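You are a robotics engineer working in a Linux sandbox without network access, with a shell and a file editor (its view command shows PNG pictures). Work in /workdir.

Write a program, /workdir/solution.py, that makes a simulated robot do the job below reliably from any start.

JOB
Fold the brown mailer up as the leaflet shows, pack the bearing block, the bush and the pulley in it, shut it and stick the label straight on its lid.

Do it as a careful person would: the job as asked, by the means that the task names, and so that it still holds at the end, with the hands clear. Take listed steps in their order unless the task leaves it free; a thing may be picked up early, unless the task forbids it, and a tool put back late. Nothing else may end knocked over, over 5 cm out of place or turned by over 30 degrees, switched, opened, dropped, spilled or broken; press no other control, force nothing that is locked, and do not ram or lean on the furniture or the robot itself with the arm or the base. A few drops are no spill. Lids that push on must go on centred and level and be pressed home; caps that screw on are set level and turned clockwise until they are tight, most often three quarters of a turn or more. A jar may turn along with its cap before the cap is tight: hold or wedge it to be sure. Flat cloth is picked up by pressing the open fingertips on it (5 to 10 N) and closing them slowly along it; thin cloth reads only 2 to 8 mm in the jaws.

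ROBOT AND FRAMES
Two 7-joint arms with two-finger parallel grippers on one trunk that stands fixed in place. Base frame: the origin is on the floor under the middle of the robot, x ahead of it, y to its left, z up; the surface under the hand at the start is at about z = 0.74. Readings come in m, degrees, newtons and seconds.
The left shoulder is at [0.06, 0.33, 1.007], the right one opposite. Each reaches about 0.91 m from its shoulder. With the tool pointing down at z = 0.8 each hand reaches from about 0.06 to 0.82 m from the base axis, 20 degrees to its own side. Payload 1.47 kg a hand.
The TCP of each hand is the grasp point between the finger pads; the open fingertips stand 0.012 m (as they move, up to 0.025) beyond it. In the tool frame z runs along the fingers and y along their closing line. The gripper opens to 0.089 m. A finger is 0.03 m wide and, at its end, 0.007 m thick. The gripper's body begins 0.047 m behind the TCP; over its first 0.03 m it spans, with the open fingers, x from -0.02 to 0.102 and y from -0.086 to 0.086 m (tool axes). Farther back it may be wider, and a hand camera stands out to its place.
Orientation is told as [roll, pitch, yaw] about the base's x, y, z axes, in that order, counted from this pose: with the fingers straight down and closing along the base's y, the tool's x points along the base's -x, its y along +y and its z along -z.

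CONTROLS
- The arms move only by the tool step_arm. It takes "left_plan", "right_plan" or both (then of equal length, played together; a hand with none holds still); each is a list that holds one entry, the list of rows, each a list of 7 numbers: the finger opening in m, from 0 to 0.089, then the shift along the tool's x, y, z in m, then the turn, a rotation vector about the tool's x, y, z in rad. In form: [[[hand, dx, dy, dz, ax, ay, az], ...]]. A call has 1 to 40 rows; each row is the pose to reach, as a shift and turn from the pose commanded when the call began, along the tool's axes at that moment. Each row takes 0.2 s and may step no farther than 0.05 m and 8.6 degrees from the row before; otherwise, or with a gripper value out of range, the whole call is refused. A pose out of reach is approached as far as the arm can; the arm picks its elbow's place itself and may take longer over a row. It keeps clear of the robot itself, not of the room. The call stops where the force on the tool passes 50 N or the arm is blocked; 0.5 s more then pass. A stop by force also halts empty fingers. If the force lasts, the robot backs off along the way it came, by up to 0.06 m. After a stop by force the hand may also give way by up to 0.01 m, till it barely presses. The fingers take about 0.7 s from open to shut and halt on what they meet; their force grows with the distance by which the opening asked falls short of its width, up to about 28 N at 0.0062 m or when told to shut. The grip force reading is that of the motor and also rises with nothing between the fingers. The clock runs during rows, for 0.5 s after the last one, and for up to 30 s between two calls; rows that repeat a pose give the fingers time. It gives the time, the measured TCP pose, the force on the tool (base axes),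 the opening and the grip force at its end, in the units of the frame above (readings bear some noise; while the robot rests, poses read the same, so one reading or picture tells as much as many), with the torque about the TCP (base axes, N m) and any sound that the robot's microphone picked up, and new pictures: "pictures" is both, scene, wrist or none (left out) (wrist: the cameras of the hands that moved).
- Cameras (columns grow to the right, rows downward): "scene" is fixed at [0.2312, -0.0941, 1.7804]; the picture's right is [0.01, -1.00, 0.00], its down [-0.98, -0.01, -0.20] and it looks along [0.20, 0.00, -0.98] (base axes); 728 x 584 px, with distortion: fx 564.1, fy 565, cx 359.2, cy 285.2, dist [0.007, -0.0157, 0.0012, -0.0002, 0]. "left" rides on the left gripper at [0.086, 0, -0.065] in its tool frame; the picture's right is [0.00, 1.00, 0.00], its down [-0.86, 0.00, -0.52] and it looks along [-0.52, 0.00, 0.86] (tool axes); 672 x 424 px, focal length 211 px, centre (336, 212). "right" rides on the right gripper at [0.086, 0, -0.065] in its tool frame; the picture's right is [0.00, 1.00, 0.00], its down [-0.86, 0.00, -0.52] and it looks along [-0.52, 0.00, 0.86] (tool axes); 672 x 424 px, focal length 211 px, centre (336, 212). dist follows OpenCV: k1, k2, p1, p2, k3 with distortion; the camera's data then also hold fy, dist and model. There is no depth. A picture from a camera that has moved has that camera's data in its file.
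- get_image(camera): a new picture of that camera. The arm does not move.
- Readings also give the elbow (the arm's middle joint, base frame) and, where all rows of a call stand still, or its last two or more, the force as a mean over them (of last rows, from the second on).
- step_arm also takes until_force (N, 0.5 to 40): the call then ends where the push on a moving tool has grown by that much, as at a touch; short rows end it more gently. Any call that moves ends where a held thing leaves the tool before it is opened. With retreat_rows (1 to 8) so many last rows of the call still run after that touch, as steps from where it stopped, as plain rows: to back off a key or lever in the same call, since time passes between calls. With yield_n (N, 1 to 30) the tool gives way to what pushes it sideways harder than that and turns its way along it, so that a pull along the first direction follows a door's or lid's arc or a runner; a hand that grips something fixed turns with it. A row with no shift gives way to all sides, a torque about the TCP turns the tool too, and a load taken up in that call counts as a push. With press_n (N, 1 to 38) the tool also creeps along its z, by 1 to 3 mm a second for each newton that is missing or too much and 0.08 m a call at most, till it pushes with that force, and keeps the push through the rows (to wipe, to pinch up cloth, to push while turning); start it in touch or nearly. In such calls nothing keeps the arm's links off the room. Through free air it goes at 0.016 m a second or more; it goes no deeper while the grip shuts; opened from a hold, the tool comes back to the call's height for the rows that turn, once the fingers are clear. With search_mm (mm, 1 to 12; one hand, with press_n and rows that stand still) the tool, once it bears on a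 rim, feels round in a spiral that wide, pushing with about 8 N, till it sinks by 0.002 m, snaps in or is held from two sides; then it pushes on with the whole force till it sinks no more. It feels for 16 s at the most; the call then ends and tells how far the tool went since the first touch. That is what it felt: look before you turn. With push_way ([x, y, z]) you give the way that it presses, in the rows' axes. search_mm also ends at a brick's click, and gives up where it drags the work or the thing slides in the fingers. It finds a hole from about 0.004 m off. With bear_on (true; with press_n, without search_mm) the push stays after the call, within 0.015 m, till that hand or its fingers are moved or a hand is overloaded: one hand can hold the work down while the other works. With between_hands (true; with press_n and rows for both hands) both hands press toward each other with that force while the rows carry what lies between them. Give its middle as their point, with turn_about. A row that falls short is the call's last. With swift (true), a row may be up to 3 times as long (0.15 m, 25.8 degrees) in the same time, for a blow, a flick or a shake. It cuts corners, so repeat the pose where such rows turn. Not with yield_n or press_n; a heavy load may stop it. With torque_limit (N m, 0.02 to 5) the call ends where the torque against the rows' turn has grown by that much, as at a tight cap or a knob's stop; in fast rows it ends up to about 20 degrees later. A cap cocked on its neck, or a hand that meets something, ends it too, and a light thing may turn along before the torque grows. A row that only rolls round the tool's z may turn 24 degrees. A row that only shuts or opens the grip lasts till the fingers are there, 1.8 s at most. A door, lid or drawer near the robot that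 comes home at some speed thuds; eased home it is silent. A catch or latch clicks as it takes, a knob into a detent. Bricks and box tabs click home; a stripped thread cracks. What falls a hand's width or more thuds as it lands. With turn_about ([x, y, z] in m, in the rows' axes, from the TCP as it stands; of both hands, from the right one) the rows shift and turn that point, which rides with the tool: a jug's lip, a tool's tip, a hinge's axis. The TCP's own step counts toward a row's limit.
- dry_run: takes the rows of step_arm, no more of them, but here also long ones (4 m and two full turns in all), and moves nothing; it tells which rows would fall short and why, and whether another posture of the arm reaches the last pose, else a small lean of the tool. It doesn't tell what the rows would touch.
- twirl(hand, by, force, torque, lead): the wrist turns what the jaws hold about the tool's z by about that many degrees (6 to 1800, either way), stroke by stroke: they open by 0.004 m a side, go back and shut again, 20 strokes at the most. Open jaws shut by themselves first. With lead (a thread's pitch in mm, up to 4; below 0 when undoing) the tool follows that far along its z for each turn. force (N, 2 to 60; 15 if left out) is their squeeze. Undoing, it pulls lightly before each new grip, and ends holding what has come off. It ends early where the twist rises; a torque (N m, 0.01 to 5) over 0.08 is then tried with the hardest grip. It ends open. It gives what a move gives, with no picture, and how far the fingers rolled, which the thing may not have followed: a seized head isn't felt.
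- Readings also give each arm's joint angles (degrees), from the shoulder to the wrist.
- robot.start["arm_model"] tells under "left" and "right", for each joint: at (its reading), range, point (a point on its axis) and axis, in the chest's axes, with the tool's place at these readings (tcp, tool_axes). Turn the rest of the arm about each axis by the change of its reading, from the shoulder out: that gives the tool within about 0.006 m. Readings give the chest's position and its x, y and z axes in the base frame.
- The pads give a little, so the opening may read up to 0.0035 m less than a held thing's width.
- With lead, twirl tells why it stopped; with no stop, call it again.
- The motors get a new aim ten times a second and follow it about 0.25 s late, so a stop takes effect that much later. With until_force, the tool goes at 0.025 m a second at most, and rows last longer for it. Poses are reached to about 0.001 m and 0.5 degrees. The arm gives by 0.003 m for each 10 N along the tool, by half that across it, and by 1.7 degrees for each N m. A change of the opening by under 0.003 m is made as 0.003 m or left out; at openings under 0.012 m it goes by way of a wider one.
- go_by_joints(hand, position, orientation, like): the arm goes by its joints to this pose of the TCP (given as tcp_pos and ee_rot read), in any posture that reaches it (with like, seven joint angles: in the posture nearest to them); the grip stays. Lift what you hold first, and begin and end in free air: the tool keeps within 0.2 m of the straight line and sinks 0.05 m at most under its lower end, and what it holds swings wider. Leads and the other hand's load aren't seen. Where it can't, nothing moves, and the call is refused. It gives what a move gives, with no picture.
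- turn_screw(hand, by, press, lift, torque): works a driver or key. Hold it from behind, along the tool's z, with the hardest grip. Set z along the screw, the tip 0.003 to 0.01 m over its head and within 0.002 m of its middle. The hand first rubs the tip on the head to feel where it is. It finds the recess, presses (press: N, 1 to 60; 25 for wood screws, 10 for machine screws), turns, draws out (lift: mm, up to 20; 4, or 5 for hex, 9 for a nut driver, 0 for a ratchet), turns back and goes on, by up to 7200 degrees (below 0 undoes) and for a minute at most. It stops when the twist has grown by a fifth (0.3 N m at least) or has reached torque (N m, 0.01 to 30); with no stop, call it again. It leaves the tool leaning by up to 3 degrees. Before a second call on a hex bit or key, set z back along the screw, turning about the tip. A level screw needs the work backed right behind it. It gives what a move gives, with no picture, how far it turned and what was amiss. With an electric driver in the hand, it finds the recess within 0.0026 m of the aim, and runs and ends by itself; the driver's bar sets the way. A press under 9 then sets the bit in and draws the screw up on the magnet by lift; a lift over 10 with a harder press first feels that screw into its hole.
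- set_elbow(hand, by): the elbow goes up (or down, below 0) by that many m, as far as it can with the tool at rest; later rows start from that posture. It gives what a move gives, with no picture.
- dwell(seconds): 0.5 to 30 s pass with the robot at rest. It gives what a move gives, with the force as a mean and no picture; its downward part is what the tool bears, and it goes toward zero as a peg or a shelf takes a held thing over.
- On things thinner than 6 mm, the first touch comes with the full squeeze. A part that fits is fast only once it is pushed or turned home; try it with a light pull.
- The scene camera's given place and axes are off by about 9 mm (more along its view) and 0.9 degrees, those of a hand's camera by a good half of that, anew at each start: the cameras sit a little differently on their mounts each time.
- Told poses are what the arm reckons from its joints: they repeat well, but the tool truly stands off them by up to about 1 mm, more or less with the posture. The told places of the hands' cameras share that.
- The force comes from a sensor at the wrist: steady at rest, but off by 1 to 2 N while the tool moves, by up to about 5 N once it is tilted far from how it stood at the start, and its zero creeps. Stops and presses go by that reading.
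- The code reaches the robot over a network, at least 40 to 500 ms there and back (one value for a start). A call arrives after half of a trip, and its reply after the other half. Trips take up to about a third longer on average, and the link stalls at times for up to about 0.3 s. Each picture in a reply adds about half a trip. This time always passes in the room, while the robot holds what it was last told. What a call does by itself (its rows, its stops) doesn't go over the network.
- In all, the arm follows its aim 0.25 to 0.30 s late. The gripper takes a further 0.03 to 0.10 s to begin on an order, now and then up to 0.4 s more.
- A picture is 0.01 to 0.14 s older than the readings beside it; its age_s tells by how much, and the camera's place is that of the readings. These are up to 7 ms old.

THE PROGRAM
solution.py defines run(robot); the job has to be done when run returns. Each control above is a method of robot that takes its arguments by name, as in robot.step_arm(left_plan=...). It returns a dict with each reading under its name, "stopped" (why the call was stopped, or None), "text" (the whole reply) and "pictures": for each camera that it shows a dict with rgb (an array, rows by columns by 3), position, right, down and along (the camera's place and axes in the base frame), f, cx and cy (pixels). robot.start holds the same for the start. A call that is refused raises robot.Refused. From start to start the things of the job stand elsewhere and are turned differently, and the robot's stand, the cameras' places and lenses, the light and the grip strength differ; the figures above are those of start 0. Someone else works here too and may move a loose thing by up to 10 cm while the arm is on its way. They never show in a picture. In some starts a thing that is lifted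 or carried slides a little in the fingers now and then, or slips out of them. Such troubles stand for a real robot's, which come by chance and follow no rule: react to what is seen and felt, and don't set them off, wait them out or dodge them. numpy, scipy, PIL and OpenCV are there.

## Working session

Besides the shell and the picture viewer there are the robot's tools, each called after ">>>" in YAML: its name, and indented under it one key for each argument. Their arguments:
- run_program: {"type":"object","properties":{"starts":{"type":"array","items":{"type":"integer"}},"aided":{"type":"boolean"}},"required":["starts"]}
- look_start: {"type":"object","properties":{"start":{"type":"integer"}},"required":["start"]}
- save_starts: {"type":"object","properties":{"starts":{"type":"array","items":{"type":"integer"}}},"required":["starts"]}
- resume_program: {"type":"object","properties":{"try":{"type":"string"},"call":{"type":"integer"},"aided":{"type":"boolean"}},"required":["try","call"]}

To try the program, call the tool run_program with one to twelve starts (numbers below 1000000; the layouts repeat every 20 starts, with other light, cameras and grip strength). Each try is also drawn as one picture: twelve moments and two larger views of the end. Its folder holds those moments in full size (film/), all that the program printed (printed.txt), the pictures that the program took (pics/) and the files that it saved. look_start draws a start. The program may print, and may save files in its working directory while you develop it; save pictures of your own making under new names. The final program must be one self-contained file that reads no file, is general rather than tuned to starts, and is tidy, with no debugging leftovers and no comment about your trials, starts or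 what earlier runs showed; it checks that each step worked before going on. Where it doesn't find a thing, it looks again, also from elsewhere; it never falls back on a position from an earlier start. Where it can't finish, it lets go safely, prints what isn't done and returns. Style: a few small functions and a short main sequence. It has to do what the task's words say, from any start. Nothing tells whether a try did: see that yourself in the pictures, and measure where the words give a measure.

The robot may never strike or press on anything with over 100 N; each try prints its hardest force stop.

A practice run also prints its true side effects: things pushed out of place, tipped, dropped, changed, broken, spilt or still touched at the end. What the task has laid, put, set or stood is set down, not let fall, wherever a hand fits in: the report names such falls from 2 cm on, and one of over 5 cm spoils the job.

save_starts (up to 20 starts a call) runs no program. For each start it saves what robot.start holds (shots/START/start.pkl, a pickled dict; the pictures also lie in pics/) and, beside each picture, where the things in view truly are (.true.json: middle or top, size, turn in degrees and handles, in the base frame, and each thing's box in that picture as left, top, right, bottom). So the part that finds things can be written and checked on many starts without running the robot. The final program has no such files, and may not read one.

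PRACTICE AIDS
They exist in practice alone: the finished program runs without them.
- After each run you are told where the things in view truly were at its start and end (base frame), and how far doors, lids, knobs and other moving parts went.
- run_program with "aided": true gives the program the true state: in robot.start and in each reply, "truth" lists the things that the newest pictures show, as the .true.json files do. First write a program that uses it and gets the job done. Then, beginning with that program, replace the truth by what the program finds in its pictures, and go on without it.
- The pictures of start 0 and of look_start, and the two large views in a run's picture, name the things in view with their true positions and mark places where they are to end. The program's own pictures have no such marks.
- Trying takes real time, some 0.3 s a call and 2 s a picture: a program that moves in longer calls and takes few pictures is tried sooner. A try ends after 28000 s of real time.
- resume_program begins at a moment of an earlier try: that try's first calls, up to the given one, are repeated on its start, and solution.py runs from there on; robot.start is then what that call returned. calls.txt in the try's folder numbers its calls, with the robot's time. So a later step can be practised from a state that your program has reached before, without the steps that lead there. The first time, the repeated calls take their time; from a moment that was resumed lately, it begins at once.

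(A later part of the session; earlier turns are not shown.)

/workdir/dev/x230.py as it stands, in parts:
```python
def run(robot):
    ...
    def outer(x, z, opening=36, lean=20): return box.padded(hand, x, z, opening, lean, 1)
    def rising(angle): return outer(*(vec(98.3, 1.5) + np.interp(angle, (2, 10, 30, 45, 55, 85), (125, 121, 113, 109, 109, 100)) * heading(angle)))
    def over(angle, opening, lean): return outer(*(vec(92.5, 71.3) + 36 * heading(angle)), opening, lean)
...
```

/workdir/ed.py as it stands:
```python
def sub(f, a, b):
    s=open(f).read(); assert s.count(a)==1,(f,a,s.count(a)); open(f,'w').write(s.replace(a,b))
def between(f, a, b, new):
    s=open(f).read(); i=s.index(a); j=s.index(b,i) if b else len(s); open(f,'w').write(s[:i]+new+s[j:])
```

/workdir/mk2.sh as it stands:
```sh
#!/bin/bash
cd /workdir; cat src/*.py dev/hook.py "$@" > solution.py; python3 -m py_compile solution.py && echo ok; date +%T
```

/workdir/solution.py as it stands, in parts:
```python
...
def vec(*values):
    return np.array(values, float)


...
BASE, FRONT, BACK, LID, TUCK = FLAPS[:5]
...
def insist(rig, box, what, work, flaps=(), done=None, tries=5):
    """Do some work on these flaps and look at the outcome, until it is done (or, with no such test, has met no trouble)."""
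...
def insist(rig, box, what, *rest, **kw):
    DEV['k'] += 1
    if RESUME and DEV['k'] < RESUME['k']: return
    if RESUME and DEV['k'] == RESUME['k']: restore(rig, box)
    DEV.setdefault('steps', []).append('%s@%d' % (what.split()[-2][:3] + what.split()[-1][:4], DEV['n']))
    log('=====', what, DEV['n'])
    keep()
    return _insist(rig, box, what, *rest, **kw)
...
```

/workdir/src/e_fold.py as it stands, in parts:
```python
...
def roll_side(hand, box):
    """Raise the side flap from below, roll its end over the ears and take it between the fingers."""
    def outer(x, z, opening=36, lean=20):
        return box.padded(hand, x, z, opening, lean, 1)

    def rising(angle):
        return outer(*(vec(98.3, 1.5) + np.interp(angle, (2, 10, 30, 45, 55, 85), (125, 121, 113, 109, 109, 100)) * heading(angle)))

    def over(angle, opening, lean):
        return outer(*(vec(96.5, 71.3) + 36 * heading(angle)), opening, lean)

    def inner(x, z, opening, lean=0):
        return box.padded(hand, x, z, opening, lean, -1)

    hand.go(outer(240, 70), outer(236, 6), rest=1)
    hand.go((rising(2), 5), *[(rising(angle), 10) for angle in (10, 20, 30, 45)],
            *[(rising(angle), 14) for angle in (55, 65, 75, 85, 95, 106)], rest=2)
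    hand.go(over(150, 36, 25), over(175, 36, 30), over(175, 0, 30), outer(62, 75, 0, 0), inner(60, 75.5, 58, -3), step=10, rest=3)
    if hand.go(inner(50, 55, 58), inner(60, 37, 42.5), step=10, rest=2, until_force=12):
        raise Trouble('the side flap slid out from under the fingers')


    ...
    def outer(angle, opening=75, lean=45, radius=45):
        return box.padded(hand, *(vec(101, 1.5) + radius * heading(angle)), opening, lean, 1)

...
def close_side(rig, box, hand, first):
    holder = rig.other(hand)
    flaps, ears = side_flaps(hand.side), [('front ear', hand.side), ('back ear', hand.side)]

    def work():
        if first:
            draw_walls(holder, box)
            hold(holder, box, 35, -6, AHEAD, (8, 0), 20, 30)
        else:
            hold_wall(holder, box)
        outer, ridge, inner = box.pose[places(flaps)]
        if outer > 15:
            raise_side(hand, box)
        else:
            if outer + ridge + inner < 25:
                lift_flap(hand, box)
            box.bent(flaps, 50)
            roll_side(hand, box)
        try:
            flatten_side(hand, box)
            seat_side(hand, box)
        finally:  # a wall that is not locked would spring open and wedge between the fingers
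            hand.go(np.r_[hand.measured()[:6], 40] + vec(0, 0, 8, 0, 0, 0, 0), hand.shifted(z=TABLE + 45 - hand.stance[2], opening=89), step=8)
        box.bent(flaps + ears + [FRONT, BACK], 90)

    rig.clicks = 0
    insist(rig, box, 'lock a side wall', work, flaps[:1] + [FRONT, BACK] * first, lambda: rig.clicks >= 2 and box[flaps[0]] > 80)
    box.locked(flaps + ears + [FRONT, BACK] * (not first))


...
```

>>> resume_program:
  try: "169_start91"
  call: 147
  aided: true

```text
start 91: the program ran to its end; ended at 406 s after 43 calls; force stops 0; side effects: ship box is still touched; ship box right side is still touched; ship box right inner is still touched; ship box left front ear is still touched; picture: runs/173_start91/film.png
truly, at the start (base frame, m): brown mailer middle [0.422, 0.001, 0.741], turned -145.0 degrees; bearing block middle [0.544, 0.201, 0.748], turned 149.0 degrees; brown mailer inside top [0.424, -0.002, 0.743], turned -145.0 degrees; bush middle [0.281, 0.262, 0.748], turned -123.0 degrees; pulley middle [0.616, 0.336, 0.748], turned -85.0 degrees; label middle [0.469, -0.401, 0.815], turned -66.0 degrees; brown mailer back wall middle [0.471, -0.069, 0.741], turned to -0.0 degrees (shut 90.0, open 0.0); brown mailer lid middle [0.52, -0.137, 0.741], turned to -0.0 degrees (shut 90.0, open 0.0); brown mailer right back ear middle [0.374, -0.136, 0.741], turned to 0.0 degrees (shut 90.0, open 0.0); brown mailer right lid wing middle [0.43, -0.201, 0.741], turned to 0.0 degrees (shut 90.0, open 0.0); brown mailer left front ear middle [0.47, 0.138, 0.741], turned to -0.0 degrees (shut 90.0, open 0.0); brown mailer right outer wall middle [0.316, -0.074, 0.741], turned to -0.0 degrees (shut 90.0, open 0.0); brown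 mailer tuck flap middle [0.566, -0.203, 0.741], turned to -0.0 degrees (shut 90.0, open 0.0); brown mailer front wall middle [0.373, 0.071, 0.741], turned to 0.0 degrees (shut 90.0, open 0.0); brown mailer right wall top middle [0.287, -0.094, 0.741], turned to 0.0 degrees (shut 90.0, open 0.0); brown mailer left lid wing middle [0.61, -0.074, 0.741], turned to 0.0 degrees (shut 90.0, open 0.0)
truly, at the end (base frame, m): brown mailer middle [0.466, 0.009, 0.741], turned 90.0 degrees; bearing block middle [0.513, 0.36, 0.748], turned 180.0 degrees; brown mailer inside top [0.462, 0.009, 0.743], turned 90.0 degrees; bush middle [0.278, 0.36, 0.748], turned -123.0 degrees; pulley middle [0.62, 0.45, 0.748], turned -85.0 degrees; label middle [0.469, -0.401, 0.815], turned -66.0 degrees; brown mailer right inner wall middle [0.466, 0.083, 0.791], turned to 117.8 degrees (shut 90.0, open 0.0); brown mailer right wall top middle [0.466, 0.107, 0.808], turned to 13.2 degrees (shut 90.0, open 0.0); brown mailer right outer wall middle [0.466, 0.107, 0.773], turned to 90.0 degrees (shut 90.0, open 0.0); brown mailer right front ear middle [0.499, 0.104, 0.774], turned to 89.5 degrees (shut 90.0, open 0.0); brown mailer right back ear middle [0.432, 0.104, 0.774], turned to 89.5 degrees (shut 90.0, open 0.0); brown mailer left front ear middle [0.499, -0.088, 0.774], turned to 83.7 degrees (shut 90.0, open 0.0); brown mailer left back ear middle [0.432, -0.089, 0.774], turned to 83.3 degrees (shut 90.0, open 0.0); brown mailer front wall middle [0.523, 0.009, 0.773], turned to 84.4 degrees (shut 90.0, open 0.0); brown mailer back wall middle [0.408, 0.009, 0.773], turned to 83.5 degrees (shut 90.0, open 0.0); brown mailer left outer wall middle [0.466, -0.121, 0.742], turned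 to 0.1 degrees (shut 90.0, open 0.0)
truly, parts that move: brown mailer back wall turns from 90 (shut) to 0 (open) degrees: -0 at the start, -0 to 92.5 on the way, 83.5 at the end; brown mailer lid turns from 90 (shut) to 0 (open) degrees: -0 at the start, -5.9 to 0.8 on the way, -1 at the end; brown mailer right back ear turns from 90 (shut) to 0 (open) degrees: 0 at the start, 0 to 89.7 on the way, 89.5 at the end; brown mailer right lid wing turns from 90 (shut) to 0 (open) degrees: 0 at the start, 0 to 1.4 on the way, 1.3 at the end; brown mailer left front ear turns from 90 (shut) to 0 (open) degrees: -0 at the start, -0 to 86.3 on the way, 83.7 at the end; brown mailer right outer wall turns from 90 (shut) to 0 (open) degrees: -0 at the start, -0 to 90.2 on the way, 90 at the end; brown mailer tuck flap turns from 90 (shut) to 0 (open) degrees: -0 at the start, -0 to -0 on the way, -0 at the end; brown mailer front wall turns from 90 (shut) to 0 (open) degrees: 0 at the start, 0 to 91.2 on the way, 84.4 at the end
survey err [0.2 0.1] -0.3 [0.85, 0.85] [-1.8  0.7  3.8 -0.5 -0.  -0.2] [ 2.1 -0.2  6.1 -0.3  0.  -0.3]
over angles 86.3 16.2 77.5 tab x 36.78 z 71.20 [466.   9.  90.] F [-0.5 -0.   2.3] op 35.7
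spread angles 85.1 12.8 78.6 tab x 38.76 z 75.12 [466.   9.  90.] F [-0.8 -0.1  0.9] op 58.3
down (50, 55, 58) False angles 90.0 13.8 94.7 tab x 35.87 z 50.96 [466.   9.  90.] F [-1.3 -0.2  1.1] op 58.3
down (60, 37, 42.5) False angles 90.1 13.2 117.8 tab x 48.30 z 29.18 [466.   9.  90.] F [-0.9 -0.5  1.5] op 42.9
```

```bash
cd /workdir; echo "DX=3; PATH=[(50,55,58),(60,37,42.5)]" > /tmp/e.py; ./mk2.sh /tmp/e.py dev/x230.py
```

```text
ok
03:58:45
```

>>> resume_program:
  try: "169_start91"
  call: 147
  aided: true

```text
start 91: the program ran to its end; ended at 407 s after 43 calls; force stops 0; side effects: ship box is still touched; ship box right inner is still touched; ship box left front ear is still touched; picture: runs/174_start91/film.png
truly, at the start (base frame, m): brown mailer middle [0.422, 0.001, 0.741], turned -145.0 degrees; bearing block middle [0.544, 0.201, 0.748], turned 149.0 degrees; brown mailer inside top [0.424, -0.002, 0.743], turned -145.0 degrees; bush middle [0.281, 0.262, 0.748], turned -123.0 degrees; pulley middle [0.616, 0.336, 0.748], turned -85.0 degrees; label middle [0.469, -0.401, 0.815], turned -66.0 degrees; brown mailer back wall middle [0.471, -0.069, 0.741], turned to -0.0 degrees (shut 90.0, open 0.0); brown mailer lid middle [0.52, -0.137, 0.741], turned to -0.0 degrees (shut 90.0, open 0.0); brown mailer right back ear middle [0.374, -0.136, 0.741], turned to 0.0 degrees (shut 90.0, open 0.0); brown mailer right lid wing middle [0.43, -0.201, 0.741], turned to 0.0 degrees (shut 90.0, open 0.0); brown mailer left front ear middle [0.47, 0.138, 0.741], turned to -0.0 degrees (shut 90.0, open 0.0); brown mailer right outer wall middle [0.316, -0.074, 0.741], turned to -0.0 degrees (shut 90.0, open 0.0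); brown mailer tuck flap middle [0.566, -0.203, 0.741], turned to -0.0 degrees (shut 90.0, open 0.0); brown mailer front wall middle [0.373, 0.071, 0.741], turned to 0.0 degrees (shut 90.0, open 0.0); brown mailer right wall top middle [0.287, -0.094, 0.741], turned to 0.0 degrees (shut 90.0, open 0.0); brown mailer left lid wing middle [0.61, -0.074, 0.741], turned to 0.0 degrees (shut 90.0, open 0.0)
truly, at the end (base frame, m): brown mailer middle [0.466, 0.009, 0.741], turned 90.0 degrees; bearing block middle [0.513, 0.36, 0.748], turned 180.0 degrees; brown mailer inside top [0.462, 0.009, 0.743], turned 90.0 degrees; bush middle [0.278, 0.36, 0.748], turned -123.0 degrees; pulley middle [0.62, 0.45, 0.748], turned -85.0 degrees; label middle [0.469, -0.401, 0.815], turned -66.0 degrees; brown mailer right front ear middle [0.499, 0.102, 0.774], turned to 94.6 degrees (shut 90.0, open 0.0); brown mailer right back ear middle [0.432, 0.102, 0.774], turned to 94.5 degrees (shut 90.0, open 0.0); brown mailer right inner wall middle [0.466, 0.137, 0.776], turned to 139.1 degrees (shut 90.0, open 0.0); brown mailer left front ear middle [0.499, -0.088, 0.774], turned to 84.7 degrees (shut 90.0, open 0.0); brown mailer right outer wall middle [0.466, 0.135, 0.757], turned to 28.6 degrees (shut 90.0, open 0.0); brown mailer left back ear middle [0.432, -0.088, 0.774], turned to 84.0 degrees (shut 90.0, open 0.0); brown mailer front wall middle [0.523, 0.009, 0.773], turned to 84.6 degrees (shut 90.0, open 0.0); brown mailer right wall top middle [0.466, 0.166, 0.774], turned to 12.9 degrees (shut 90.0, open 0.0); brown mailer back wall middle [0.408, 0.009, 0.773], turned to 83.6 degrees (shut 90.0, open 0.0); brown mailer left outer wall middle [0.465, -0.121, 0.742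], turned to 0.1 degrees (shut 90.0, open 0.0)
truly, parts that move: brown mailer back wall turns from 90 (shut) to 0 (open) degrees: -0 at the start, -0 to 91.9 on the way, 83.6 at the end; brown mailer lid turns from 90 (shut) to 0 (open) degrees: -0 at the start, -5.3 to 0.8 on the way, -1.1 at the end; brown mailer right back ear turns from 90 (shut) to 0 (open) degrees: 0 at the start, 0 to 94.5 on the way, 94.5 at the end; brown mailer right lid wing turns from 90 (shut) to 0 (open) degrees: 0 at the start, 0 to 1.4 on the way, 1.3 at the end; brown mailer left front ear turns from 90 (shut) to 0 (open) degrees: -0 at the start, -0 to 86.3 on the way, 84.7 at the end; brown mailer right outer wall turns from 90 (shut) to 0 (open) degrees: -0 at the start, -0 to 77 on the way, 28.6 at the end; brown mailer tuck flap turns from 90 (shut) to 0 (open) degrees: -0 at the start, -0 to -0 on the way, -0 at the end; brown mailer front wall turns from 90 (shut) to 0 (open) degrees: 0 at the start, 0 to 86.9 on the way, 84.6 at the end
survey err [0.2 0.1] -0.2 [0.84, 0.86] [-1.9  0.7  3.7 -0.5 -0.  -0.3] [ 1.9 -0.2  6.1 -0.3  0.  -0.3]
over angles 77.0 16.4 85.3 tab x 48.00 z 71.32 [466.   9.  90.] F [0.8 1.1 2.1] op 35.7
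spread angles 33.5 13.5 92.0 tab x 107.25 z 83.43 [466.   9.  90.] F [-1.4  0.   1. ] op 57.7
down (50, 55, 58) False angles 26.9 12.8 118.4 tab x 100.41 z 58.36 [466.   9.  90.] F [-1.3  0.   1.1] op 57.7
down (60, 37, 42.5) False angles 28.6 12.9 139.1 tab x 94.77 z 35.61 [466.   9.  90.] F [-0.4  0.3  1. ] op 42.3
```

```bash
cd /workdir; sed -e 's/vec(98.3, 1.5) + np.interp/vec(95, 1.5) + np.interp/' dev/x230.py > dev/x231.py; diff dev/x231.py dev/x230.py | grep -c '^>'; echo "DX=3; PATH=[(50,55,58),(60,37,42.5)]" > /tmp/e.py; ./mk2.sh /tmp/e.py dev/x231.py
```

```text
1
ok
04:01:08
```

>>> resume_program:
  try: "169_start91"
  call: 147
  aided: true

```text
start 91: the program ran to its end; ended at 405 s after 42 calls; force stops 0; side effects: ship box is still touched; ship box right inner is still touched; ship box left front ear is still touched; picture: runs/175_start91/film.png
truly, at the start (base frame, m): brown mailer middle [0.422, 0.001, 0.741], turned -145.0 degrees; bearing block middle [0.544, 0.201, 0.748], turned 149.0 degrees; brown mailer inside top [0.424, -0.002, 0.743], turned -145.0 degrees; bush middle [0.281, 0.262, 0.748], turned -123.0 degrees; pulley middle [0.616, 0.336, 0.748], turned -85.0 degrees; label middle [0.469, -0.401, 0.815], turned -66.0 degrees; brown mailer back wall middle [0.471, -0.069, 0.741], turned to -0.0 degrees (shut 90.0, open 0.0); brown mailer lid middle [0.52, -0.137, 0.741], turned to -0.0 degrees (shut 90.0, open 0.0); brown mailer right back ear middle [0.374, -0.136, 0.741], turned to 0.0 degrees (shut 90.0, open 0.0); brown mailer right lid wing middle [0.43, -0.201, 0.741], turned to 0.0 degrees (shut 90.0, open 0.0); brown mailer left front ear middle [0.47, 0.138, 0.741], turned to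 -0.0 degrees (shut 90.0, open 0.0); brown mailer right outer wall middle [0.316, -0.074, 0.741], turned to -0.0 degrees (shut 90.0, open 0.0); brown mailer tuck flap middle [0.566, -0.203, 0.741], turned to -0.0 degrees (shut 90.0, open 0.0); brown mailer front wall middle [0.373, 0.071, 0.741], turned to 0.0 degrees (shut 90.0, open 0.0); brown mailer right wall top middle [0.287, -0.094, 0.741], turned to 0.0 degrees (shut 90.0, open 0.0); brown mailer left lid wing middle [0.61, -0.074, 0.741], turned to 0.0 degrees (shut 90.0, open 0.0)
truly, at the end (base frame, m): brown mailer middle [0.466, 0.009, 0.741], turned 90.0 degrees; bearing block middle [0.513, 0.36, 0.748], turned 180.0 degrees; brown mailer inside top [0.462, 0.009, 0.743], turned 90.0 degrees; bush middle [0.278, 0.36, 0.748], turned -123.0 degrees; pulley middle [0.62, 0.45, 0.748], turned -85.0 degrees; label middle [0.469, -0.401, 0.815], turned -66.0 degrees; brown mailer right inner wall middle [0.466, 0.087, 0.79], turned to 121.7 degrees (shut 90.0, open 0.0); brown mailer right wall top middle [0.466, 0.11, 0.808], turned to 13.9 degrees (shut 90.0, open 0.0); brown mailer right outer wall middle [0.466, 0.109, 0.773], turned to 87.0 degrees (shut 90.0, open 0.0); brown mailer right front ear middle [0.499, 0.105, 0.774], turned to 89.0 degrees (shut 90.0, open 0.0); brown mailer right back ear middle [0.432, 0.105, 0.774], turned to 88.9 degrees (shut 90.0, open 0.0); brown mailer left front ear middle [0.499, -0.088, 0.774], turned to 83.9 degrees (shut 90.0, open 0.0); brown mailer left back ear middle [0.432, -0.088, 0.774], turned to 83.7 degrees (shut 90.0, open 0.0); brown mailer front wall middle [0.523, 0.009, 0.773], turned to 84.6 degrees (shut 90.0, open 0.0); brown mailer back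 wall middle [0.408, 0.009, 0.773], turned to 83.6 degrees (shut 90.0, open 0.0); brown mailer left outer wall middle [0.466, -0.121, 0.742], turned to 0.1 degrees (shut 90.0, open 0.0)
truly, parts that move: brown mailer back wall turns from 90 (shut) to 0 (open) degrees: -0 at the start, -0 to 91 on the way, 83.6 at the end; brown mailer lid turns from 90 (shut) to 0 (open) degrees: -0 at the start, -2 to 0.8 on the way, -1.3 at the end; brown mailer right back ear turns from 90 (shut) to 0 (open) degrees: 0 at the start, 0 to 88.9 on the way, 88.9 at the end; brown mailer right lid wing turns from 90 (shut) to 0 (open) degrees: 0 at the start, 0 to 1.4 on the way, 1.3 at the end; brown mailer left front ear turns from 90 (shut) to 0 (open) degrees: -0 at the start, -0 to 86.3 on the way, 83.9 at the end; brown mailer right outer wall turns from 90 (shut) to 0 (open) degrees: -0 at the start, -0 to 87 on the way, 87 at the end; brown mailer tuck flap turns from 90 (shut) to 0 (open) degrees: -0 at the start, -0 to -0 on the way, -0 at the end; brown mailer front wall turns from 90 (shut) to 0 (open) degrees: 0 at the start, 0 to 92.6 on the way, 84.6 at the end
survey err [0.2 0.1] -0.3 [0.85, 0.85] [-1.8  0.7  3.8 -0.5 -0.  -0.2] [ 2.1 -0.2  6.1 -0.3  0.  -0.3]
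over angles 78.5 16.2 83.7 tab x 46.24 z 72.00 [466.   9.  90.] F [0.8 0.8 2. ] op 36.0
spread angles 75.0 13.0 87.4 tab x 50.98 z 74.49 [466.   9.  90.] F [-0.8 -0.4  0.7] op 58.0
down (50, 55, 58) False angles 80.1 13.7 102.0 tab x 47.01 z 53.09 [466.   9.  90.] F [-1.5 -0.2  1.2] op 58.0
down (60, 37, 42.5) False angles 87.0 13.9 121.7 tab x 53.11 z 27.90 [466.   9.  90.] F [-0.5 -0.6  1.6] op 42.3
```

```bash
cd /workdir; echo "DX=-3.5; PATH=[(50,55,58),(60,37,42.5)]" > /tmp/e.py; ./mk2.sh /tmp/e.py dev/x231.py
```

```text
ok
04:03:08
```

>>> resume_program:
  try: "169_start91"
  call: 147
  aided: true

```text
start 91: the program ran to its end; ended at 406 s after 43 calls; force stops 0; side effects: ship box is still touched; ship box right side is still touched; ship box right inner is still touched; ship box left front ear is still touched; picture: runs/176_start91/film.png
truly, at the start (base frame, m): brown mailer middle [0.422, 0.001, 0.741], turned -145.0 degrees; bearing block middle [0.544, 0.201, 0.748], turned 149.0 degrees; brown mailer inside top [0.424, -0.002, 0.743], turned -145.0 degrees; bush middle [0.281, 0.262, 0.748], turned -123.0 degrees; pulley middle [0.616, 0.336, 0.748], turned -85.0 degrees; label middle [0.469, -0.401, 0.815], turned -66.0 degrees; brown mailer back wall middle [0.471, -0.069, 0.741], turned to -0.0 degrees (shut 90.0, open 0.0); brown mailer lid middle [0.52, -0.137, 0.741], turned to -0.0 degrees (shut 90.0, open 0.0); brown mailer right back ear middle [0.374, -0.136, 0.741], turned to 0.0 degrees (shut 90.0, open 0.0); brown mailer right lid wing middle [0.43, -0.201, 0.741], turned to 0.0 degrees (shut 90.0, open 0.0); brown mailer left front ear middle [0.47, 0.138, 0.741], turned to -0.0 degrees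 (shut 90.0, open 0.0); brown mailer right outer wall middle [0.316, -0.074, 0.741], turned to -0.0 degrees (shut 90.0, open 0.0); brown mailer tuck flap middle [0.566, -0.203, 0.741], turned to -0.0 degrees (shut 90.0, open 0.0); brown mailer front wall middle [0.373, 0.071, 0.741], turned to 0.0 degrees (shut 90.0, open 0.0); brown mailer right wall top middle [0.287, -0.094, 0.741], turned to 0.0 degrees (shut 90.0, open 0.0); brown mailer left lid wing middle [0.61, -0.074, 0.741], turned to 0.0 degrees (shut 90.0, open 0.0)
truly, at the end (base frame, m): brown mailer middle [0.466, 0.009, 0.741], turned 90.0 degrees; bearing block middle [0.513, 0.36, 0.748], turned 180.0 degrees; brown mailer inside top [0.462, 0.009, 0.743], turned 90.0 degrees; bush middle [0.278, 0.36, 0.748], turned -123.0 degrees; pulley middle [0.62, 0.45, 0.748], turned -85.0 degrees; label middle [0.469, -0.401, 0.815], turned -66.0 degrees; brown mailer right inner wall middle [0.466, 0.082, 0.791], turned to 114.4 degrees (shut 90.0, open 0.0); brown mailer right wall top middle [0.466, 0.106, 0.808], turned to 16.4 degrees (shut 90.0, open 0.0); brown mailer right outer wall middle [0.466, 0.107, 0.773], turned to 90.3 degrees (shut 90.0, open 0.0); brown mailer right front ear middle [0.499, 0.104, 0.774], turned to 89.9 degrees (shut 90.0, open 0.0); brown mailer right back ear middle [0.432, 0.104, 0.774], turned to 89.9 degrees (shut 90.0, open 0.0); brown mailer left front ear middle [0.499, -0.088, 0.774], turned to 84.7 degrees (shut 90.0, open 0.0); brown mailer left back ear middle [0.432, -0.088, 0.774], turned to 83.9 degrees (shut 90.0, open 0.0); brown mailer front wall middle [0.523, 0.009, 0.773], turned to 84.5 degrees (shut 90.0, open 0.0); brown mailer back wall middle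 [0.408, 0.009, 0.773], turned to 83.5 degrees (shut 90.0, open 0.0); brown mailer left outer wall middle [0.466, -0.121, 0.742], turned to 0.1 degrees (shut 90.0, open 0.0)
truly, parts that move: brown mailer back wall turns from 90 (shut) to 0 (open) degrees: -0 at the start, -0 to 92.1 on the way, 83.5 at the end; brown mailer lid turns from 90 (shut) to 0 (open) degrees: -0 at the start, -5.2 to 0.8 on the way, -1 at the end; brown mailer right back ear turns from 90 (shut) to 0 (open) degrees: 0 at the start, 0 to 89.9 on the way, 89.9 at the end; brown mailer right lid wing turns from 90 (shut) to 0 (open) degrees: 0 at the start, 0 to 1.4 on the way, 1.3 at the end; brown mailer left front ear turns from 90 (shut) to 0 (open) degrees: -0 at the start, -0 to 86.3 on the way, 84.7 at the end; brown mailer right outer wall turns from 90 (shut) to 0 (open) degrees: -0 at the start, -0 to 90.4 on the way, 90.3 at the end; brown mailer tuck flap turns from 90 (shut) to 0 (open) degrees: -0 at the start, -0 to -0 on the way, -0 at the end; brown mailer front wall turns from 90 (shut) to 0 (open) degrees: 0 at the start, 0 to 92.5 on the way, 84.5 at the end
survey err [0.2 0.1] -0.3 [0.85, 0.85] [-1.8  0.7  3.8 -0.5 -0.  -0.2] [ 2.1 -0.2  6.1 -0.3  0.  -0.3]
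over angles 90.4 21.0 67.9 tab x 31.25 z 71.81 [466.   9.  90.] F [1.1 0.9 3.2] op 36.0
spread angles 85.6 16.0 74.9 tab x 37.77 z 75.09 [466.   9.  90.] F [-0.5 -0.4  1.5] op 58.3
down (50, 55, 58) False angles 90.0 17.6 91.3 tab x 35.57 z 50.41 [466.   9.  90.] F [-0.2 -0.4  1.4] op 58.3
down (60, 37, 42.5) False angles 90.3 16.4 114.4 tab x 47.68 z 29.07 [466.   9.  90.] F [-0.5  0.6  2.6] op 43.2
```

```bash
cd /workdir; python3 - <<'E'
from ed import *
f='src/e_fold.py'
sub(f,"vec(98.3, 1.5) + np.interp(angle, (2, 10","vec(94.5, 1.5) + np.interp(angle, (2, 10")
sub(f,"vec(96.5, 71.3)","vec(92, 71.3)")
sub(f,"outer(62, 75, 0, 0), inner(60, 75.5, 58, -3)","outer(58, 75, 0, 0), inner(56, 75.5, 58, -3)")
sub(f,"""    insist(rig, box, 'lock a side wall', work, flaps[:1] + [FRONT, BACK] * first, lambda: rig.clicks >= 2 and box[flaps[0]] > 80)""",
"""    insist(rig, box, 'lock a side wall', work, flaps[:1] + [FRONT, BACK] * first,
           lambda: rig.clicks >= 2 and box[flaps[0]] > 80, tries=7)""")
E
cat src/*.py > solution.py; python3 -m py_compile solution.py && echo ok; mkdir -p old/src15; cp src/*.py old/src15/; diff <(cat old/src14/*.py) solution.py; python3 -m pyflakes solution.py 2>&1 | head
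```

```text
ok
949c949
<         return outer(*(vec(98.3, 1.5) + np.interp(angle, (2, 10, 30, 45, 55, 85), (125, 121, 113, 109, 109, 100)) * heading(angle)))
---
>         return outer(*(vec(94.5, 1.5) + np.interp(angle, (2, 10, 30, 45, 55, 85), (125, 121, 113, 109, 109, 100)) * heading(angle)))
952c952
<         return outer(*(vec(96.5, 71.3) + 36 * heading(angle)), opening, lean)
---
>         return outer(*(vec(92, 71.3) + 36 * heading(angle)), opening, lean)
960c960
<     hand.go(over(150, 36, 25), over(175, 36, 30), over(175, 0, 30), outer(62, 75, 0, 0), inner(60, 75.5, 58, -3), step=10, rest=3)
---
>     hand.go(over(150, 36, 25), over(175, 36, 30), over(175, 0, 30), outer(58, 75, 0, 0), inner(56, 75.5, 58, -3), step=10, rest=3)
1061c1061,1062
<     insist(rig, box, 'lock a side wall', work, flaps[:1] + [FRONT, BACK] * first, lambda: rig.clicks >= 2 and box[flaps[0]] > 80)
---
>     insist(rig, box, 'lock a side wall', work, flaps[:1] + [FRONT, BACK] * first,
>            lambda: rig.clicks >= 2 and box[flaps[0]] > 80, tries=7)
python3.13: No module named pyflakes
```

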